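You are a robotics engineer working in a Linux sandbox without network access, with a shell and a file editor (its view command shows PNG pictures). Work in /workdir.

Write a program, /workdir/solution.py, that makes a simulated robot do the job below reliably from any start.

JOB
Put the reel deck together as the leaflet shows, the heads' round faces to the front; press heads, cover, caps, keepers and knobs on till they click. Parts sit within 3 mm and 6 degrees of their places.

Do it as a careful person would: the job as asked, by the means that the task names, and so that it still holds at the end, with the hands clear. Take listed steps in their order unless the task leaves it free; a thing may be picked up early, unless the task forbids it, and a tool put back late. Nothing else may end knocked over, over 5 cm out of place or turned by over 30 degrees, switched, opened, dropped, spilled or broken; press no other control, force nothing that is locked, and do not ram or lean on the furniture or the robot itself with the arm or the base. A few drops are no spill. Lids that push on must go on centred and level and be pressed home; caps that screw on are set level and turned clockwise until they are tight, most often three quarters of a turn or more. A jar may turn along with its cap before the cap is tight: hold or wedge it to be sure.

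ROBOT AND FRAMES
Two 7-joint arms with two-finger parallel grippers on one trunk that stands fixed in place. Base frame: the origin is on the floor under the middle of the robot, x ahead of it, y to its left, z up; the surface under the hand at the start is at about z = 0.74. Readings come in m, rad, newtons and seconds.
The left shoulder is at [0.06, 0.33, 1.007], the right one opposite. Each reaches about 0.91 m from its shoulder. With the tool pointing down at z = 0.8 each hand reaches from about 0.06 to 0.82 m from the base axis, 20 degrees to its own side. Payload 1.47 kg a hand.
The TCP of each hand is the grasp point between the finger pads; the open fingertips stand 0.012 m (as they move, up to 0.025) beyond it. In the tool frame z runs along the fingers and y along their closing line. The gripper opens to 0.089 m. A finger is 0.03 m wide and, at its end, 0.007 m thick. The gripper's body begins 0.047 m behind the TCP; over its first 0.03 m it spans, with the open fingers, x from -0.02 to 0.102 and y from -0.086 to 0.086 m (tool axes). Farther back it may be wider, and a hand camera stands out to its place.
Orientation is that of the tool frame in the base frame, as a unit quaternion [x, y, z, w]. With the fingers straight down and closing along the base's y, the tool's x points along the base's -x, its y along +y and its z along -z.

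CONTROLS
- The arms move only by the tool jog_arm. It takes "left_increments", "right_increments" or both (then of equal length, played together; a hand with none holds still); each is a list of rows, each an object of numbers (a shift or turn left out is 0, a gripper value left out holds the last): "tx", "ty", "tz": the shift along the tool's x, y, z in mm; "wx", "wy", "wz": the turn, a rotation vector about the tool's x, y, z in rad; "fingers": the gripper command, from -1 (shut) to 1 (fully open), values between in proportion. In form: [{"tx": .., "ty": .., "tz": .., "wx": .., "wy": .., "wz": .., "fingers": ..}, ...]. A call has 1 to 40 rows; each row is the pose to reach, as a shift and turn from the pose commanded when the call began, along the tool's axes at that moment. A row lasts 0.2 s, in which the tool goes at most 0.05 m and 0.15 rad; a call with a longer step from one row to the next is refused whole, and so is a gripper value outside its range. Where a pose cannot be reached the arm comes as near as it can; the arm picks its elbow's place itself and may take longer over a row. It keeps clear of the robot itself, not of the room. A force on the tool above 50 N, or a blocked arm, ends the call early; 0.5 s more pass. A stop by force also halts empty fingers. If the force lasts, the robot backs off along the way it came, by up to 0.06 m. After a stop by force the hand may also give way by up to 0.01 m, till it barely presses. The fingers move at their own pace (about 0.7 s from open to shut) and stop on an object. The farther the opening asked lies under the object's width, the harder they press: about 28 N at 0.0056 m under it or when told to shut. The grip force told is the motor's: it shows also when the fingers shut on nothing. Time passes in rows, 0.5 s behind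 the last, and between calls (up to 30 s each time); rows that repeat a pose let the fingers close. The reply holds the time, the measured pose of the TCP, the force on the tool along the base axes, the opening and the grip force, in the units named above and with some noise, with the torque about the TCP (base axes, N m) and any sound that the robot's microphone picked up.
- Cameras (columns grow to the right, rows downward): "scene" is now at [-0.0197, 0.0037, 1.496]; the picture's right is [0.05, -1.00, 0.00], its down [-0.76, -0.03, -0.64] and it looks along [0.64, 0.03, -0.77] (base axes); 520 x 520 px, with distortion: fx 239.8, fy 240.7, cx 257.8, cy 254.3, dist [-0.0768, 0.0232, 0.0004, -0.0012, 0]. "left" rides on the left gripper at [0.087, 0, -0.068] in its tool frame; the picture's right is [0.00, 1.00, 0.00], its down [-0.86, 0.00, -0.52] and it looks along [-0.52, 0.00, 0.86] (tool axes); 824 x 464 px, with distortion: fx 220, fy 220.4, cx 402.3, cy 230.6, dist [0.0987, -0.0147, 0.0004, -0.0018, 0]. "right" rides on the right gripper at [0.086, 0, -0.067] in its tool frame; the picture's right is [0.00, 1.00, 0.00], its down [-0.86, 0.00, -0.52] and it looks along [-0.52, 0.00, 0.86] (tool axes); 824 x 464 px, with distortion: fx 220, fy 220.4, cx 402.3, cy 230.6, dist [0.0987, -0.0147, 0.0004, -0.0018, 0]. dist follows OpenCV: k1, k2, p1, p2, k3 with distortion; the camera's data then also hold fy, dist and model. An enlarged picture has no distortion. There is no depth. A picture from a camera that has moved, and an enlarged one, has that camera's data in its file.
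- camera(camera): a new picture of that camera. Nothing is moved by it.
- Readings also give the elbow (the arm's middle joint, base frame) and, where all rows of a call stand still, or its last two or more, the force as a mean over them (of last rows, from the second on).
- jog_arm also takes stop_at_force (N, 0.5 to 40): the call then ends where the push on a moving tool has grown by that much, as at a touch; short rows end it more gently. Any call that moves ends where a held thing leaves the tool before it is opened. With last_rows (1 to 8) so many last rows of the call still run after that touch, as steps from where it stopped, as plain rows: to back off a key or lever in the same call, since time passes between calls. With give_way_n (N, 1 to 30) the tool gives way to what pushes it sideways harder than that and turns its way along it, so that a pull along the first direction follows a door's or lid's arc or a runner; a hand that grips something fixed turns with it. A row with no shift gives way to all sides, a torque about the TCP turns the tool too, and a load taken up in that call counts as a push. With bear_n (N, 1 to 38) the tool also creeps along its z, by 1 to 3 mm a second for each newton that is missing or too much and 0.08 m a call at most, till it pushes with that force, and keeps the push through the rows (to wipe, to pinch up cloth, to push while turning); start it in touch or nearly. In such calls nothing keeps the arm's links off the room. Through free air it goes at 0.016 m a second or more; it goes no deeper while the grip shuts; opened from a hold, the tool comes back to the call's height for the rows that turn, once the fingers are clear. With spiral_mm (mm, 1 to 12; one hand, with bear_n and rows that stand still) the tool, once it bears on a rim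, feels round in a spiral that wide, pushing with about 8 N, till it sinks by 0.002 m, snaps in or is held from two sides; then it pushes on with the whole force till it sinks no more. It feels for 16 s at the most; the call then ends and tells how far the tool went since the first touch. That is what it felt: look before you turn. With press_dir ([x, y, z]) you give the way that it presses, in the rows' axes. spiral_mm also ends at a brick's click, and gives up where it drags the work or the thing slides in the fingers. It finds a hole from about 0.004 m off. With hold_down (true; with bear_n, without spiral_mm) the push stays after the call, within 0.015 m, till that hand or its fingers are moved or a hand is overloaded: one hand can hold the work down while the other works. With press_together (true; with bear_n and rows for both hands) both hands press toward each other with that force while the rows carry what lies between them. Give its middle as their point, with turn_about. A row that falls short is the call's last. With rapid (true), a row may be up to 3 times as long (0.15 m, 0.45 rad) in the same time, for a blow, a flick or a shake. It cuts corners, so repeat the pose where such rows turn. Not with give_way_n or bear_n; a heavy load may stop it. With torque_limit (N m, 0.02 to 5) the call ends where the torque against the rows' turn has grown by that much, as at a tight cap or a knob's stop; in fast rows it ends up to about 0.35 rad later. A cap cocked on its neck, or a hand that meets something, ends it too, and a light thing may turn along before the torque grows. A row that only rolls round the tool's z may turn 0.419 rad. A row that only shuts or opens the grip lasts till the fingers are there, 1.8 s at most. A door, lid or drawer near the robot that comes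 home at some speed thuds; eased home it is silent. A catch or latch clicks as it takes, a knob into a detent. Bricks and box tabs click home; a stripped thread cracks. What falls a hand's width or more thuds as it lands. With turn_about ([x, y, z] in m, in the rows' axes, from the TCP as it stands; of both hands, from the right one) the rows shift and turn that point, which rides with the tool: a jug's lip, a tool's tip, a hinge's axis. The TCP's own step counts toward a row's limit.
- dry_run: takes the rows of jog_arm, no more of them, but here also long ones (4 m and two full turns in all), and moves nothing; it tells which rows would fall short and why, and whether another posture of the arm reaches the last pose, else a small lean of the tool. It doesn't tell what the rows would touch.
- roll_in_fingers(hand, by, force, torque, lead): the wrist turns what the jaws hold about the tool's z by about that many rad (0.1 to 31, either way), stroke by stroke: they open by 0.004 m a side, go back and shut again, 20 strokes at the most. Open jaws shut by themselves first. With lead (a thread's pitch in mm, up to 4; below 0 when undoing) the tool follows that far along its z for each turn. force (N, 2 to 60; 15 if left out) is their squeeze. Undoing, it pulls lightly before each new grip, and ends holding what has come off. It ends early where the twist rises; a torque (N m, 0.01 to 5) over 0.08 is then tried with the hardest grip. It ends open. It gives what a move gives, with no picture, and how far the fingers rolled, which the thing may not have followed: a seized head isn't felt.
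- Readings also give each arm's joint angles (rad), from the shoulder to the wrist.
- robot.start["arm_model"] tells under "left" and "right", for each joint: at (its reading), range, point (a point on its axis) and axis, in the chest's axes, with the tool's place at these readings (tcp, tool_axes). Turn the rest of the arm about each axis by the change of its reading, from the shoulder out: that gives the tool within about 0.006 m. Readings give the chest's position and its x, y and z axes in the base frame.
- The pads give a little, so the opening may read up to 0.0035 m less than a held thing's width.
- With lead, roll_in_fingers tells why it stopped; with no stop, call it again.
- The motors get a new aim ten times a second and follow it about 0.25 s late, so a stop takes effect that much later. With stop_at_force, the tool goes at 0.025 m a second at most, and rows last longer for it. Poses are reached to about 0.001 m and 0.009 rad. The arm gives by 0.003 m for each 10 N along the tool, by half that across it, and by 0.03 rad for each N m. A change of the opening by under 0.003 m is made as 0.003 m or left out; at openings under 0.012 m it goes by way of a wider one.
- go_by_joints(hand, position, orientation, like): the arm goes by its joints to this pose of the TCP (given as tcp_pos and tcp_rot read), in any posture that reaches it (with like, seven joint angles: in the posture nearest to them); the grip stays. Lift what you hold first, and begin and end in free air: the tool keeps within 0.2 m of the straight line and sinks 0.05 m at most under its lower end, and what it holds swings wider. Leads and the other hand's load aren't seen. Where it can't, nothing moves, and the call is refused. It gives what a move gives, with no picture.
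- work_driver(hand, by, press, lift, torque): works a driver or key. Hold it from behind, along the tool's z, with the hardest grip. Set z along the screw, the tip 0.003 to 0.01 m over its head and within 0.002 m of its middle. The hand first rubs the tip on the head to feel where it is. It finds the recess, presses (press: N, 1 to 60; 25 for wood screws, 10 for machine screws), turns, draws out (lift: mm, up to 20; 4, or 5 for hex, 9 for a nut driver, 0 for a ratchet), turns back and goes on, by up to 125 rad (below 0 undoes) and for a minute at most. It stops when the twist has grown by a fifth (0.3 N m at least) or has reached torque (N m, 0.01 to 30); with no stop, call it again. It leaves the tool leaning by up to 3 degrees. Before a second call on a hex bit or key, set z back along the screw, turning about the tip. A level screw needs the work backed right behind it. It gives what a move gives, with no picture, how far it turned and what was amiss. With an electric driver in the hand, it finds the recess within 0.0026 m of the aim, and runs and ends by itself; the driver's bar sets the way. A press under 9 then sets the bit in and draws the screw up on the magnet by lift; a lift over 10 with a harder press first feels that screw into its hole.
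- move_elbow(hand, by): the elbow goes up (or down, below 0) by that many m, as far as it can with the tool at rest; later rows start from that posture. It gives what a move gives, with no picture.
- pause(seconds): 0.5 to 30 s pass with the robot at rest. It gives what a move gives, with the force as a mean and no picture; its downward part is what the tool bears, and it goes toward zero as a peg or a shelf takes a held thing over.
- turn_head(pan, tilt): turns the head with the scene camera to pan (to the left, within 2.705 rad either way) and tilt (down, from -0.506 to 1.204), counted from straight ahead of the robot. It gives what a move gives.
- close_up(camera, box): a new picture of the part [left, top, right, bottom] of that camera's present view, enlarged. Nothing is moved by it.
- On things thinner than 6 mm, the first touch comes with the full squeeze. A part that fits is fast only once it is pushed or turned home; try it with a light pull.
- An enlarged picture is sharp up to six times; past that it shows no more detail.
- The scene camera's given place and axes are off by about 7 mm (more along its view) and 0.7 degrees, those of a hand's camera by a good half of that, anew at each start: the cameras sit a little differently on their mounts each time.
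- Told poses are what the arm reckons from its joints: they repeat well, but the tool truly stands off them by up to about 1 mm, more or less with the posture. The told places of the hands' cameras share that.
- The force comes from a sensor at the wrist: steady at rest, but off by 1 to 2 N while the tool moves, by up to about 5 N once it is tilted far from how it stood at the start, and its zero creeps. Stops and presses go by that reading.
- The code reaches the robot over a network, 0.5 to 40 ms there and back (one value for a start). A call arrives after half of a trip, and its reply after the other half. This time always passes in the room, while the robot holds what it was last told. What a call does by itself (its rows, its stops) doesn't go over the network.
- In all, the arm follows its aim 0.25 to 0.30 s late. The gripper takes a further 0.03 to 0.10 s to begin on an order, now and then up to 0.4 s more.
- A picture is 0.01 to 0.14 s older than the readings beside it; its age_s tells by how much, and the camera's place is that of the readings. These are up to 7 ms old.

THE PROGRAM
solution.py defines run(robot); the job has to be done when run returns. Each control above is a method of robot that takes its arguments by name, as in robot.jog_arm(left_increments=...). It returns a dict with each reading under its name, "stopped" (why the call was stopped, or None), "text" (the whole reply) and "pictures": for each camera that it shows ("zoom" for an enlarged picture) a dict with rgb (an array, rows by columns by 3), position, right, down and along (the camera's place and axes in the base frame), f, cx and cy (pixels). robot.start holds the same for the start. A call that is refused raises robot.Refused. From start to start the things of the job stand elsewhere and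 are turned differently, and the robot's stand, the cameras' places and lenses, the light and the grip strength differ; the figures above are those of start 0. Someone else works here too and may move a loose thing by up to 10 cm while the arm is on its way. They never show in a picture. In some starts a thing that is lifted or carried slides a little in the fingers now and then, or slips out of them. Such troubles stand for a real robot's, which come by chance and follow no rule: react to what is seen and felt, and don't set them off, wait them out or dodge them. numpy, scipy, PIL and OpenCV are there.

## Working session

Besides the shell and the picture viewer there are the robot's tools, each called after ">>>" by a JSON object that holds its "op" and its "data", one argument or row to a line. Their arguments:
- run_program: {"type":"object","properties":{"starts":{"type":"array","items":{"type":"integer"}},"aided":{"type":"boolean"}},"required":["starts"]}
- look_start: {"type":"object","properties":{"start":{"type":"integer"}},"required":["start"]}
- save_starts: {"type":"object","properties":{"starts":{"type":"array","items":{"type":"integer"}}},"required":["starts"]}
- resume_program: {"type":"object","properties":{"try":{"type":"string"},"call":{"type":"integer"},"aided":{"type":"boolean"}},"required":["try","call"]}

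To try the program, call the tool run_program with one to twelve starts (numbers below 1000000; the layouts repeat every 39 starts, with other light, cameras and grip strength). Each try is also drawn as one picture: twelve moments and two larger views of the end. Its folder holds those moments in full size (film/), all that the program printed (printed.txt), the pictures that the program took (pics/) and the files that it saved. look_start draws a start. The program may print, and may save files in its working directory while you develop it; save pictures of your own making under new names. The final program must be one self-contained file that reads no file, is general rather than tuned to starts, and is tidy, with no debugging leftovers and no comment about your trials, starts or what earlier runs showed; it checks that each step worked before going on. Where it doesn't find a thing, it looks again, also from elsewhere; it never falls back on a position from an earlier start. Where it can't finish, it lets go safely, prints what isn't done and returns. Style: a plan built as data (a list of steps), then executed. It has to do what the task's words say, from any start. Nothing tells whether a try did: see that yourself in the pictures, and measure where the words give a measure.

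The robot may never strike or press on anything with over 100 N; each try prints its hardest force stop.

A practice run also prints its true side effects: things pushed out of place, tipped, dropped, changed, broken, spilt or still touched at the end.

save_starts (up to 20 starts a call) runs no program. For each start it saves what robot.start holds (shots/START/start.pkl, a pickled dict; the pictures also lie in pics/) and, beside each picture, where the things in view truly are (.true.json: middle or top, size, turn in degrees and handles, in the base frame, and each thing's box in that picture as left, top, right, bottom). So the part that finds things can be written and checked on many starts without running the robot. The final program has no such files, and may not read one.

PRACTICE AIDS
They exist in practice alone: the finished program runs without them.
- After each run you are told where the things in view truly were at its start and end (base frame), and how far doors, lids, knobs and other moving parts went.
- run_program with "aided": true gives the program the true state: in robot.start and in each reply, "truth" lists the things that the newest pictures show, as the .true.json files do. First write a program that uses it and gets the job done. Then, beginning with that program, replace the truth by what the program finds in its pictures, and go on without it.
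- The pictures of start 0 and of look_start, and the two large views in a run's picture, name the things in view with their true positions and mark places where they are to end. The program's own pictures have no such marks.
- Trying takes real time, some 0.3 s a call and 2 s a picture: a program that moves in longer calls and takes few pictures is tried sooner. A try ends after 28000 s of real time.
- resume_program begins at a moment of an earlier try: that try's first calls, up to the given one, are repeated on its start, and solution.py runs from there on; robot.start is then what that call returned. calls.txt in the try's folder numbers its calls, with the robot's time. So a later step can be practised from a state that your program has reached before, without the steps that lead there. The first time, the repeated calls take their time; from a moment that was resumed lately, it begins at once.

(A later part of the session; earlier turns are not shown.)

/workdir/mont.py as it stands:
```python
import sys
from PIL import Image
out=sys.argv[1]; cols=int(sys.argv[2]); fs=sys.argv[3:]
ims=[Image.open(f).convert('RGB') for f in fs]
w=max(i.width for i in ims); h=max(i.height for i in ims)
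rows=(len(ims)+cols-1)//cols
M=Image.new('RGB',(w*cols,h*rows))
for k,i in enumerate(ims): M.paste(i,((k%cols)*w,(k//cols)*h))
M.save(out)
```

>>> {"op": "run_program", "data": {
  "starts": [1,2,3,4,5,6,7,8,9,10,11,12],
  "aided": true
}}

```text
start 1: the program ran to its end; ended at 0 s after 2 calls; force stops 0; side effects: none; picture: runs/004_start1/film.png
truly, at the start (base frame, m): reel deck middle [0.609, 0.109, 0.792], turned -95.0 degrees; reel platter middle [0.813, 0.348, 0.746], turned 160.0 degrees; full reel middle [0.65, 0.465, 0.76], turned -90.0 degrees; guide roller middle [0.55, 0.537, 0.756], turned -166.0 degrees; reel platter middle [0.693, -0.111, 0.755], turned -45.0 degrees; empty reel middle [0.65, -0.265, 0.76], turned -90.0 degrees; guide roller middle [0.46, 0.516, 0.756], turned 96.0 degrees; pinch roller middle [0.581, 0.369, 0.756], turned -133.0 degrees; reel keeper middle [0.495, 0.445, 0.758], turned -159.0 degrees; black knob middle [0.505, 0.557, 0.754], turned -27.0 degrees; reel keeper middle [0.412, -0.173, 0.758], turned 28.0 degrees; black knob middle [0.548, 0.481, 0.758], turned -145.0 degrees; roller cap middle [0.502, 0.325, 0.755], turned -145.0 degrees; roller cap middle [0.539, 0.431, 0.755], turned 171.0 degrees; roller cap middle [0.44, 0.324, 0.755], turned 66.0 degrees; erase head middle [0.53, -0.245, 0.765], turned -90.0 degrees
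truly, at the end (base frame, m): reel deck middle [0.609, 0.109, 0.792], turned -95.0 degrees; reel platter middle [0.813, 0.348, 0.746], turned 160.0 degrees; full reel middle [0.65, 0.465, 0.76], turned -90.0 degrees; guide roller middle [0.55, 0.537, 0.756], turned -166.0 degrees; reel platter middle [0.693, -0.111, 0.755], turned -45.0 degrees; empty reel middle [0.65, -0.265, 0.76], turned -90.0 degrees; guide roller middle [0.46, 0.516, 0.756], turned 96.0 degrees; pinch roller middle [0.581, 0.369, 0.756], turned -133.0 degrees; reel keeper middle [0.495, 0.445, 0.758], turned -159.0 degrees; black knob middle [0.505, 0.557, 0.754], turned -27.0 degrees; reel keeper middle [0.412, -0.173, 0.758], turned 28.0 degrees; black knob middle [0.548, 0.481, 0.758], turned -145.0 degrees; roller cap middle [0.502, 0.325, 0.755], turned -145.0 degrees; roller cap middle [0.539, 0.431, 0.755], turned 171.0 degrees; roller cap middle [0.44, 0.324, 0.755], turned 66.0 degrees; erase head middle [0.53, -0.245, 0.765], turned -90.0 degrees

start 2: the program ran to its end; ended at 0 s after 2 calls; force stops 0; side effects: none; picture: runs/004_start2/film.png
truly, at the start (base frame, m): reel deck middle [0.71, -0.05, 0.792], turned -90.0 degrees; reel platter middle [0.753, 0.183, 0.755], turned -126.0 degrees; full reel middle [0.738, 0.356, 0.76], turned 85.0 degrees; guide roller middle [0.557, 0.314, 0.756], turned 8.0 degrees; reel platter middle [0.752, -0.251, 0.755], turned 20.0 degrees; empty reel middle [0.741, -0.42, 0.76], turned -88.0 degrees; guide roller middle [0.621, 0.148, 0.756], turned -105.0 degrees; pinch roller middle [0.606, 0.261, 0.756], turned -93.0 degrees; reel keeper middle [0.608, 0.362, 0.758], turned -87.0 degrees; black knob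 middle [0.549, 0.271, 0.758], turned -58.0 degrees; reel keeper middle [0.691, -0.282, 0.758], turned -88.0 degrees; black knob middle [0.535, 0.438, 0.749], turned -147.0 degrees; roller cap middle [0.567, 0.353, 0.755], turned -91.0 degrees; roller cap middle [0.647, 0.278, 0.755], turned 89.0 degrees; roller cap middle [0.656, 0.17, 0.755], turned -16.0 degrees; erase head middle [0.62, -0.46, 0.758], turned 105.0 degrees
truly, at the end (base frame, m): reel deck middle [0.71, -0.05, 0.792], turned -90.0 degrees; reel platter middle [0.753, 0.183, 0.755], turned -126.0 degrees; full reel middle [0.738, 0.356, 0.76], turned 85.0 degrees; guide roller middle [0.557, 0.314, 0.756], turned 8.0 degrees; reel platter middle [0.752, -0.251, 0.755], turned 20.0 degrees; empty reel middle [0.741, -0.42, 0.76], turned -88.0 degrees; guide roller middle [0.621, 0.148, 0.756], turned -105.0 degrees; pinch roller middle [0.606, 0.261, 0.756], turned -93.0 degrees; reel keeper middle [0.608, 0.362, 0.758], turned -87.0 degrees; black knob middle [0.549, 0.271, 0.758], turned -58.0 degrees; reel keeper middle [0.691, -0.282, 0.758], turned -88.0 degrees; black knob middle [0.535, 0.438, 0.749], turned -147.0 degrees; roller cap middle [0.567, 0.353, 0.755], turned -91.0 degrees; roller cap middle [0.647, 0.278, 0.755], turned 89.0 degrees; roller cap middle [0.656, 0.17, 0.755], turned -16.0 degrees; erase head middle [0.62, -0.46, 0.758], turned 105.0 degrees

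start 3: the program ran to its end; ended at 0 s after 2 calls; force stops 0; side effects: none; picture: runs/004_start3/film.png
truly, at the start (base frame, m): reel deck middle [0.702, -0.114, 0.792], turned -92.0 degrees; reel platter middle [0.771, 0.106, 0.755], turned 154.0 degrees; full reel middle [0.771, 0.253, 0.76], turned -51.0 degrees; guide roller middle [0.603, 0.112, 0.756], turned -61.0 degrees; reel platter middle [0.781, -0.33, 0.755], turned -88.0 degrees; empty reel middle [0.75, -0.467, 0.76], turned -88.0 degrees; guide roller middle [0.591, 0.205, 0.756], turned -23.0 degrees; pinch roller middle [0.545, 0.171, 0.756], turned -105.0 degrees; reel keeper middle [0.568, 0.263, 0.758], turned -134.0 degrees; black knob middle [0.63, 0.399, 0.749], turned -117.0 degrees; reel keeper middle [0.655, -0.438, 0.758], turned 177.0 degrees; black knob middle [0.654, 0.192, 0.758], turned -175.0 degrees; roller cap middle [0.594, 0.307, 0.755], turned 28.0 degrees; roller cap middle [0.599, 0.17, 0.755], turned -6.0 degrees; roller cap middle [0.631, 0.325, 0.755], turned 18.0 degrees; erase head middle [0.635, -0.509, 0.758], turned -168.0 degrees
truly, at the end (base frame, m): reel deck middle [0.702, -0.114, 0.792], turned -92.0 degrees; reel platter middle [0.771, 0.106, 0.755], turned 154.0 degrees; full reel middle [0.771, 0.253, 0.76], turned -51.0 degrees; guide roller middle [0.603, 0.112, 0.756], turned -61.0 degrees; reel platter middle [0.781, -0.33, 0.755], turned -88.0 degrees; empty reel middle [0.75, -0.467, 0.76], turned -88.0 degrees; guide roller middle [0.591, 0.205, 0.756], turned -23.0 degrees; pinch roller middle [0.545, 0.171, 0.756], turned -105.0 degrees; reel keeper middle [0.568, 0.263, 0.758], turned -134.0 degrees;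 black knob middle [0.63, 0.399, 0.749], turned -117.0 degrees; reel keeper middle [0.655, -0.438, 0.758], turned 177.0 degrees; black knob middle [0.654, 0.192, 0.758], turned -175.0 degrees; roller cap middle [0.594, 0.307, 0.755], turned 28.0 degrees; roller cap middle [0.599, 0.17, 0.755], turned -6.0 degrees; roller cap middle [0.631, 0.325, 0.755], turned 18.0 degrees; erase head middle [0.635, -0.509, 0.758], turned -168.0 degrees

start 4: the program ran to its end; ended at 0 s after 2 calls; force stops 0; side effects: none; picture: runs/004_start4/film.png
truly, at the start (base frame, m): reel deck middle [0.616, 0.107, 0.792], turned -96.0 degrees; reel platter middle [0.836, 0.374, 0.746], turned -145.0 degrees; full reel middle [0.7, 0.465, 0.76], turned -90.0 degrees; guide roller middle [0.571, 0.503, 0.756], turned -64.0 degrees; reel platter middle [0.735, -0.129, 0.755], turned -88.0 degrees; empty reel middle [0.705, -0.265, 0.76], turned -88.0 degrees; guide roller middle [0.541, 0.385, 0.756], turned -34.0 degrees; pinch roller middle [0.487, 0.302, 0.756], turned 166.0 degrees; reel keeper middle [0.618, 0.329, 0.758], turned 57.0 degrees; black knob middle [0.587, 0.381, 0.758], turned 52.0 degrees; reel keeper middle [0.475, -0.135, 0.758], turned -156.0 degrees; black knob middle [0.489, 0.481, 0.758], turned 92.0 degrees; roller cap middle [0.499, 0.436, 0.755], turned -69.0 degrees; roller cap middle [0.598, 0.434, 0.755], turned -2.0 degrees; roller cap middle [0.529, 0.577, 0.746], turned 125.0 degrees; erase head middle [0.586, -0.288, 0.758], turned -79.0 degrees
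truly, at the end (base frame, m): reel deck middle [0.616, 0.107, 0.792], turned -96.0 degrees; reel platter middle [0.836, 0.374, 0.746], turned -145.0 degrees; full reel middle [0.7, 0.465, 0.76], turned -90.0 degrees; guide roller middle [0.571, 0.503, 0.756], turned -64.0 degrees; reel platter middle [0.735, -0.129, 0.755], turned -88.0 degrees; empty reel middle [0.705, -0.265, 0.76], turned -88.0 degrees; guide roller middle [0.541, 0.385, 0.756], turned -34.0 degrees; pinch roller middle [0.487, 0.302, 0.756], turned 166.0 degrees; reel keeper middle [0.618, 0.329, 0.758], turned 57.0 degrees; black knob middle [0.587, 0.381, 0.758], turned 52.0 degrees; reel keeper middle [0.475, -0.135, 0.758], turned -156.0 degrees; black knob middle [0.489, 0.481, 0.758], turned 92.0 degrees; roller cap middle [0.499, 0.436, 0.755], turned -69.0 degrees; roller cap middle [0.598, 0.434, 0.755], turned -2.0 degrees; roller cap middle [0.529, 0.577, 0.746], turned 125.0 degrees; erase head middle [0.586, -0.288, 0.758], turned -79.0 degrees

start 5: the program ran to its end; ended at 0 s after 2 calls; force stops 0; side effects: none; picture: runs/004_start5/film.png
truly, at the start (base frame, m): reel deck middle [0.66, 0.0, 0.792], turned -90.0 degrees; reel platter middle [0.8, 0.277, 0.751], turned -13.0 degrees; full reel middle [0.728, 0.409, 0.76], turned -104.0 degrees; guide roller middle [0.556, 0.412, 0.756], turned -127.0 degrees; reel platter middle [0.707, -0.211, 0.755], turned 33.0 degrees; empty reel middle [0.693, -0.38, 0.76], turned -86.0 degrees; guide roller middle [0.559, 0.265, 0.756], turned -52.0 degrees; pinch roller middle [0.548, 0.207, 0.756], turned -8.0 degrees; reel keeper middle [0.649, 0.253, 0.758], turned 96.0 degrees; black knob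 middle [0.574, 0.372, 0.758], turned -176.0 degrees; reel keeper middle [0.657, -0.293, 0.758], turned 100.0 degrees; black knob middle [0.497, 0.443, 0.758], turned 60.0 degrees; roller cap middle [0.597, 0.321, 0.755], turned -11.0 degrees; roller cap middle [0.519, 0.32, 0.755], turned 160.0 degrees; roller cap middle [0.609, 0.41, 0.755], turned 36.0 degrees; erase head middle [0.572, -0.368, 0.765], turned -86.0 degrees
truly, at the end (base frame, m): reel deck middle [0.66, 0.0, 0.792], turned -90.0 degrees; reel platter middle [0.8, 0.277, 0.751], turned -13.0 degrees; full reel middle [0.728, 0.409, 0.76], turned -104.0 degrees; guide roller middle [0.556, 0.412, 0.756], turned -127.0 degrees; reel platter middle [0.707, -0.211, 0.755], turned 33.0 degrees; empty reel middle [0.693, -0.38, 0.76], turned -86.0 degrees; guide roller middle [0.559, 0.265, 0.756], turned -52.0 degrees; pinch roller middle [0.548, 0.207, 0.756], turned -8.0 degrees; reel keeper middle [0.649, 0.253, 0.758], turned 96.0 degrees; black knob middle [0.574, 0.372, 0.758], turned -176.0 degrees; reel keeper middle [0.657, -0.293, 0.758], turned 100.0 degrees; black knob middle [0.497, 0.443, 0.758], turned 60.0 degrees; roller cap middle [0.597, 0.321, 0.755], turned -11.0 degrees; roller cap middle [0.519, 0.32, 0.755], turned 160.0 degrees; roller cap middle [0.609, 0.41, 0.755], turned 36.0 degrees; erase head middle [0.572, -0.368, 0.765], turned -86.0 degrees

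start 6: the program ran to its end; ended at 0 s after 2 calls; force stops 0; side effects: none; picture: runs/004_start6/film.png
truly, at the start (base frame, m): reel deck middle [0.591, -0.104, 0.792], turned -88.0 degrees; reel platter middle [0.69, 0.118, 0.755], turned -25.0 degrees; full reel middle [0.651, 0.268, 0.76], turned -89.0 degrees; guide roller middle [0.547, 0.102, 0.756], turned 31.0 degrees; reel platter middle [0.685, -0.33, 0.755], turned -90.0 degrees; empty reel middle [0.662, -0.445, 0.76], turned -9.0 degrees; guide roller middle [0.52, 0.258, 0.756], turned -21.0 degrees; pinch roller middle [0.519, 0.2, 0.756], turned -94.0 degrees; reel keeper middle [0.61, 0.127, 0.758], turned -89.0 degrees; black knob middle [0.485, 0.338, 0.758], turned -14.0 degrees; reel keeper middle [0.617, -0.556, 0.749], turned -130.0 degrees; black knob middle [0.491, 0.126, 0.758], turned -133.0 degrees; roller cap middle [0.535, 0.356, 0.746], turned 118.0 degrees; roller cap middle [0.55, 0.149, 0.755], turned -159.0 degrees; roller cap middle [0.461, 0.253, 0.755], turned 95.0 degrees; erase head middle [0.53, -0.445, 0.765], turned -90.0 degrees
truly, at the end (base frame, m): reel deck middle [0.591, -0.104, 0.792], turned -88.0 degrees; reel platter middle [0.69, 0.118, 0.755], turned -25.0 degrees; full reel middle [0.651, 0.268, 0.76], turned -89.0 degrees; guide roller middle [0.547, 0.102, 0.756], turned 31.0 degrees; reel platter middle [0.685, -0.33, 0.755], turned -90.0 degrees; empty reel middle [0.662, -0.445, 0.76], turned -9.0 degrees; guide roller middle [0.52, 0.258, 0.756], turned -21.0 degrees; pinch roller middle [0.519, 0.2, 0.756], turned -94.0 degrees; reel keeper middle [0.61, 0.127, 0.758], turned -89.0 degrees; black knob middle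 [0.485, 0.338, 0.758], turned -14.0 degrees; reel keeper middle [0.617, -0.556, 0.749], turned -130.0 degrees; black knob middle [0.491, 0.126, 0.758], turned -133.0 degrees; roller cap middle [0.535, 0.356, 0.746], turned 118.0 degrees; roller cap middle [0.55, 0.149, 0.755], turned -159.0 degrees; roller cap middle [0.461, 0.253, 0.755], turned 95.0 degrees; erase head middle [0.53, -0.445, 0.765], turned -90.0 degrees

start 7: the program ran to its end; ended at 0 s after 2 calls; force stops 0; side effects: none; picture: runs/004_start7/film.png
truly, at the start (base frame, m): reel deck middle [0.594, -0.095, 0.792], turned -87.0 degrees; reel platter middle [0.65, 0.118, 0.755], turned 21.0 degrees; full reel middle [0.684, 0.302, 0.76], turned -73.0 degrees; guide roller middle [0.496, 0.104, 0.756], turned 96.0 degrees; reel platter middle [0.714, -0.315, 0.755], turned -92.0 degrees; empty reel middle [0.654, -0.446, 0.76], turned -70.0 degrees; guide roller middle [0.561, 0.257, 0.756], turned -139.0 degrees; pinch roller middle [0.437, 0.103, 0.756], turned -155.0 degrees; reel keeper middle [0.564, 0.104, 0.758], turned -39.0 degrees; black knob middle [0.57, 0.392, 0.749], turned 145.0 degrees; reel keeper middle [0.483, -0.356, 0.758], turned -157.0 degrees; black knob middle [0.496, 0.31, 0.758], turned -6.0 degrees; roller cap middle [0.452, 0.189, 0.755], turned -92.0 degrees; roller cap middle [0.455, 0.249, 0.755], turned -92.0 degrees; roller cap middle [0.562, 0.211, 0.755], turned -13.0 degrees; erase head middle [0.547, -0.477, 0.758], turned -141.0 degrees
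truly, at the end (base frame, m): reel deck middle [0.594, -0.095, 0.792], turned -87.0 degrees; reel platter middle [0.65, 0.118, 0.755], turned 21.0 degrees; full reel middle [0.684, 0.302, 0.76], turned -73.0 degrees; guide roller middle [0.496, 0.104, 0.756], turned 96.0 degrees; reel platter middle [0.714, -0.315, 0.755], turned -92.0 degrees; empty reel middle [0.654, -0.446, 0.76], turned -70.0 degrees; guide roller middle [0.561, 0.257, 0.756], turned -139.0 degrees; pinch roller middle [0.437, 0.103, 0.756], turned -155.0 degrees; reel keeper middle [0.564, 0.104, 0.758], turned -39.0 degrees; black knob middle [0.57, 0.392, 0.749], turned 145.0 degrees; reel keeper middle [0.483, -0.356, 0.758], turned -157.0 degrees; black knob middle [0.496, 0.31, 0.758], turned -6.0 degrees; roller cap middle [0.452, 0.189, 0.755], turned -92.0 degrees; roller cap middle [0.455, 0.249, 0.755], turned -92.0 degrees; roller cap middle [0.562, 0.211, 0.755], turned -13.0 degrees; erase head middle [0.547, -0.477, 0.758], turned -141.0 degrees

start 8: the program ran to its end; ended at 0 s after 2 calls; force stops 0; side effects: none; picture: runs/004_start8/film.png
truly, at the start (base frame, m): reel deck middle [0.646, 0.114, 0.792], turned -91.0 degrees; reel platter middle [0.735, 0.33, 0.755], turned -90.0 degrees; full reel middle [0.714, 0.468, 0.76], turned 95.0 degrees; guide roller middle [0.644, 0.362, 0.756], turned 79.0 degrees; reel platter middle [0.735, -0.13, 0.755], turned -90.0 degrees; empty reel middle [0.7, -0.265, 0.76], turned -90.0 degrees; guide roller middle [0.58, 0.385, 0.756], turned -90.0 degrees; pinch roller middle [0.489, 0.343, 0.756], turned 15.0 degrees; reel keeper middle [0.655, 0.325, 0.758], turned -90.0 degrees; black knob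 middle [0.597, 0.443, 0.758], turned 56.0 degrees; reel keeper middle [0.516, -0.153, 0.758], turned 2.0 degrees; black knob middle [0.591, 0.541, 0.758], turned 152.0 degrees; roller cap middle [0.532, 0.419, 0.755], turned 5.0 degrees; roller cap middle [0.518, 0.517, 0.755], turned -134.0 degrees; roller cap middle [0.577, 0.351, 0.755], turned 169.0 degrees; erase head middle [0.585, -0.281, 0.758], turned 7.0 degrees
truly, at the end (base frame, m): reel deck middle [0.646, 0.114, 0.792], turned -91.0 degrees; reel platter middle [0.735, 0.33, 0.755], turned -90.0 degrees; full reel middle [0.714, 0.468, 0.76], turned 95.0 degrees; guide roller middle [0.644, 0.362, 0.756], turned 79.0 degrees; reel platter middle [0.735, -0.13, 0.755], turned -90.0 degrees; empty reel middle [0.7, -0.265, 0.76], turned -90.0 degrees; guide roller middle [0.58, 0.385, 0.756], turned -90.0 degrees; pinch roller middle [0.489, 0.343, 0.756], turned 15.0 degrees; reel keeper middle [0.655, 0.325, 0.758], turned -90.0 degrees; black knob middle [0.597, 0.443, 0.758], turned 56.0 degrees; reel keeper middle [0.516, -0.153, 0.758], turned 2.0 degrees; black knob middle [0.591, 0.541, 0.758], turned 152.0 degrees; roller cap middle [0.532, 0.419, 0.755], turned 5.0 degrees; roller cap middle [0.518, 0.517, 0.755], turned -134.0 degrees; roller cap middle [0.577, 0.351, 0.755], turned 169.0 degrees; erase head middle [0.585, -0.281, 0.758], turned 7.0 degrees

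start 9: the program ran to its end; ended at 0 s after 2 calls; force stops 0; side effects: none; picture: runs/004_start9/film.png
truly, at the start (base frame, m): reel deck middle [0.598, 0.005, 0.792], turned -91.0 degrees; reel platter middle [0.672, 0.221, 0.755], turned -93.0 degrees; full reel middle [0.643, 0.357, 0.76], turned -93.0 degrees; guide roller middle [0.493, 0.36, 0.756], turned 45.0 degrees; reel platter middle [0.658, -0.233, 0.755], turned 170.0 degrees; empty reel middle [0.65, -0.365, 0.76], turned -90.0 degrees; guide roller middle [0.598, 0.261, 0.756], turned 118.0 degrees; pinch roller middle [0.446, 0.32, 0.756], turned 99.0 degrees; reel keeper middle [0.592, 0.22, 0.758], turned -93.0 degrees; black knob middle [0.55, 0.32, 0.758], turned -100.0 degrees; reel keeper middle [0.46, -0.399, 0.758], turned -174.0 degrees; black knob middle [0.483, 0.465, 0.751], turned 179.0 degrees; roller cap middle [0.533, 0.226, 0.755], turned 113.0 degrees; roller cap middle [0.528, 0.265, 0.755], turned 59.0 degrees; roller cap middle [0.566, 0.454, 0.746], turned 110.0 degrees; erase head middle [0.528, -0.373, 0.758], turned 33.0 degrees
truly, at the end (base frame, m): reel deck middle [0.598, 0.005, 0.792], turned -91.0 degrees; reel platter middle [0.672, 0.221, 0.755], turned -93.0 degrees; full reel middle [0.643, 0.357, 0.76], turned -93.0 degrees; guide roller middle [0.493, 0.36, 0.756], turned 45.0 degrees; reel platter middle [0.658, -0.233, 0.755], turned 170.0 degrees; empty reel middle [0.65, -0.365, 0.76], turned -90.0 degrees; guide roller middle [0.598, 0.261, 0.756], turned 118.0 degrees; pinch roller middle [0.446, 0.32, 0.756], turned 99.0 degrees; reel keeper middle [0.592, 0.22, 0.758], turned -93.0 degrees; black knob middle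 [0.55, 0.32, 0.758], turned -100.0 degrees; reel keeper middle [0.46, -0.399, 0.758], turned -174.0 degrees; black knob middle [0.483, 0.465, 0.751], turned 179.0 degrees; roller cap middle [0.533, 0.226, 0.755], turned 113.0 degrees; roller cap middle [0.528, 0.265, 0.755], turned 59.0 degrees; roller cap middle [0.566, 0.454, 0.746], turned 110.0 degrees; erase head middle [0.528, -0.373, 0.758], turned 33.0 degrees

start 10: the program ran to its end; ended at 0 s after 2 calls; force stops 0; side effects: none; picture: runs/004_start10/film.png
truly, at the start (base frame, m): reel deck middle [0.64, -0.041, 0.792], turned -89.0 degrees; reel platter middle [0.706, 0.225, 0.755], turned -16.0 degrees; full reel middle [0.69, 0.336, 0.76], turned -88.0 degrees; guide roller middle [0.578, 0.168, 0.756], turned 151.0 degrees; reel platter middle [0.74, -0.268, 0.755], turned -12.0 degrees; empty reel middle [0.685, -0.436, 0.76], turned -96.0 degrees; guide roller middle [0.537, 0.24, 0.756], turned -166.0 degrees; pinch roller middle [0.487, 0.287, 0.756], turned 102.0 degrees; reel keeper middle [0.515, 0.153, 0.758], turned -166.0 degrees; black knob middle [0.633, 0.158, 0.758], turned 103.0 degrees; reel keeper middle [0.627, -0.302, 0.758], turned -127.0 degrees; black knob middle [0.593, 0.382, 0.758], turned 172.0 degrees; roller cap middle [0.532, 0.327, 0.755], turned 43.0 degrees; roller cap middle [0.526, 0.36, 0.755], turned -177.0 degrees; roller cap middle [0.636, 0.233, 0.755], turned -68.0 degrees; erase head middle [0.568, -0.404, 0.765], turned -96.0 degrees
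truly, at the end (base frame, m): reel deck middle [0.64, -0.041, 0.792], turned -89.0 degrees; reel platter middle [0.706, 0.225, 0.755], turned -16.0 degrees; full reel middle [0.69, 0.336, 0.76], turned -88.0 degrees; guide roller middle [0.578, 0.168, 0.756], turned 151.0 degrees; reel platter middle [0.74, -0.268, 0.755], turned -12.0 degrees; empty reel middle [0.685, -0.436, 0.76], turned -96.0 degrees; guide roller middle [0.537, 0.24, 0.756], turned -166.0 degrees; pinch roller middle [0.487, 0.287, 0.756], turned 102.0 degrees; reel keeper middle [0.515, 0.153, 0.758], turned -166.0 degrees; black knob middle [0.633, 0.158, 0.758], turned 103.0 degrees; reel keeper middle [0.627, -0.302, 0.758], turned -127.0 degrees; black knob middle [0.593, 0.382, 0.758], turned 172.0 degrees; roller cap middle [0.532, 0.327, 0.755], turned 43.0 degrees; roller cap middle [0.526, 0.36, 0.755], turned -177.0 degrees; roller cap middle [0.636, 0.233, 0.755], turned -68.0 degrees; erase head middle [0.568, -0.404, 0.765], turned -96.0 degrees

start 11: the program ran to its end; ended at 0 s after 2 calls; force stops 0; side effects: none; picture: runs/004_start11/film.png
truly, at the start (base frame, m): reel deck middle [0.597, -0.092, 0.792], turned -85.0 degrees; reel platter middle [0.685, 0.13, 0.755], turned -90.0 degrees; full reel middle [0.65, 0.265, 0.76], turned -90.0 degrees; guide roller middle [0.496, 0.134, 0.756], turned -152.0 degrees; reel platter middle [0.659, -0.309, 0.755], turned -25.0 degrees; empty reel middle [0.65, -0.465, 0.76], turned -90.0 degrees; guide roller middle [0.55, 0.266, 0.756], turned -171.0 degrees; pinch roller middle [0.455, 0.125, 0.756], turned -90.0 degrees; reel keeper middle [0.536, 0.184, 0.758], turned 74.0 degrees;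 black knob middle [0.453, 0.259, 0.758], turned 105.0 degrees; reel keeper middle [0.51, -0.481, 0.758], turned -72.0 degrees; black knob middle [0.506, 0.335, 0.758], turned 131.0 degrees; roller cap middle [0.572, 0.146, 0.755], turned 4.0 degrees; roller cap middle [0.444, 0.37, 0.746], turned 66.0 degrees; roller cap middle [0.501, 0.24, 0.755], turned 89.0 degrees; erase head middle [0.549, -0.499, 0.758], turned 0.0 degrees
truly, at the end (base frame, m): reel deck middle [0.597, -0.092, 0.792], turned -85.0 degrees; reel platter middle [0.685, 0.13, 0.755], turned -90.0 degrees; full reel middle [0.65, 0.265, 0.76], turned -90.0 degrees; guide roller middle [0.496, 0.134, 0.756], turned -152.0 degrees; reel platter middle [0.659, -0.309, 0.755], turned -25.0 degrees; empty reel middle [0.65, -0.465, 0.76], turned -90.0 degrees; guide roller middle [0.55, 0.266, 0.756], turned -171.0 degrees; pinch roller middle [0.455, 0.125, 0.756], turned -90.0 degrees; reel keeper middle [0.536, 0.184, 0.758], turned 74.0 degrees; black knob middle [0.453, 0.259, 0.758], turned 105.0 degrees; reel keeper middle [0.51, -0.481, 0.758], turned -72.0 degrees; black knob middle [0.506, 0.335, 0.758], turned 131.0 degrees; roller cap middle [0.572, 0.146, 0.755], turned 4.0 degrees; roller cap middle [0.444, 0.37, 0.746], turned 66.0 degrees; roller cap middle [0.501, 0.24, 0.755], turned 89.0 degrees; erase head middle [0.549, -0.499, 0.758], turned 0.0 degrees

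start 12: the program ran to its end; ended at 0 s after 2 calls; force stops 0; side effects: none; picture: runs/004_start12/film.png
truly, at the start (base frame, m): reel deck middle [0.637, -0.012, 0.792], turned -91.0 degrees; reel platter middle [0.818, 0.26, 0.746], turned 87.0 degrees; full reel middle [0.692, 0.361, 0.76], turned -94.0 degrees; guide roller middle [0.55, 0.343, 0.756], turned 108.0 degrees; reel platter middle [0.733, -0.243, 0.755], turned -7.0 degrees; empty reel middle [0.7, -0.365, 0.76], turned -90.0 degrees; guide roller middle [0.592, 0.19, 0.756], turned -170.0 degrees; pinch roller middle [0.513, 0.421, 0.756], turned 150.0 degrees; reel keeper middle [0.594, 0.29, 0.758], turned 0.0 degrees; black knob middle [0.536, 0.468, 0.751], turned 165.0 degrees; reel keeper middle [0.473, -0.385, 0.758], turned -93.0 degrees; black knob middle [0.576, 0.414, 0.758], turned -94.0 degrees; roller cap middle [0.538, 0.211, 0.755], turned -101.0 degrees; roller cap middle [0.545, 0.251, 0.755], turned 175.0 degrees; roller cap middle [0.568, 0.449, 0.755], turned -81.0 degrees; erase head middle [0.598, -0.319, 0.758], turned -105.0 degrees
truly, at the end (base frame, m): reel deck middle [0.637, -0.012, 0.792], turned -91.0 degrees; reel platter middle [0.818, 0.26, 0.746], turned 87.0 degrees; full reel middle [0.692, 0.361, 0.76], turned -94.0 degrees; guide roller middle [0.55, 0.343, 0.756], turned 108.0 degrees; reel platter middle [0.733, -0.243, 0.755], turned -7.0 degrees; empty reel middle [0.7, -0.365, 0.76], turned -90.0 degrees; guide roller middle [0.592, 0.19, 0.756], turned -170.0 degrees; pinch roller middle [0.513, 0.421, 0.756], turned 150.0 degrees; reel keeper middle [0.594, 0.29, 0.758], turned 0.0 degrees; black knob middle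 [0.536, 0.468, 0.751], turned 165.0 degrees; reel keeper middle [0.473, -0.385, 0.758], turned -93.0 degrees; black knob middle [0.576, 0.414, 0.758], turned -94.0 degrees; roller cap middle [0.538, 0.211, 0.755], turned -101.0 degrees; roller cap middle [0.545, 0.251, 0.755], turned 175.0 degrees; roller cap middle [0.568, 0.449, 0.755], turned -81.0 degrees; erase head middle [0.598, -0.319, 0.758], turned -105.0 degrees
```

```bash
cd /workdir; python3 mont.py v/a.png 4 $(for s in 1 2 3 4 5 6 7 8 9 10 11 12; do echo runs/004_start$s/pics/002_zoom.png; done); python3 mont.py v/b.png 4 $(for s in 1 2 3 4 5 6 7 8 9 10 11 12; do echo runs/004_start$s/pics/001_zoom.png; done)
```

```text
(no output)
```

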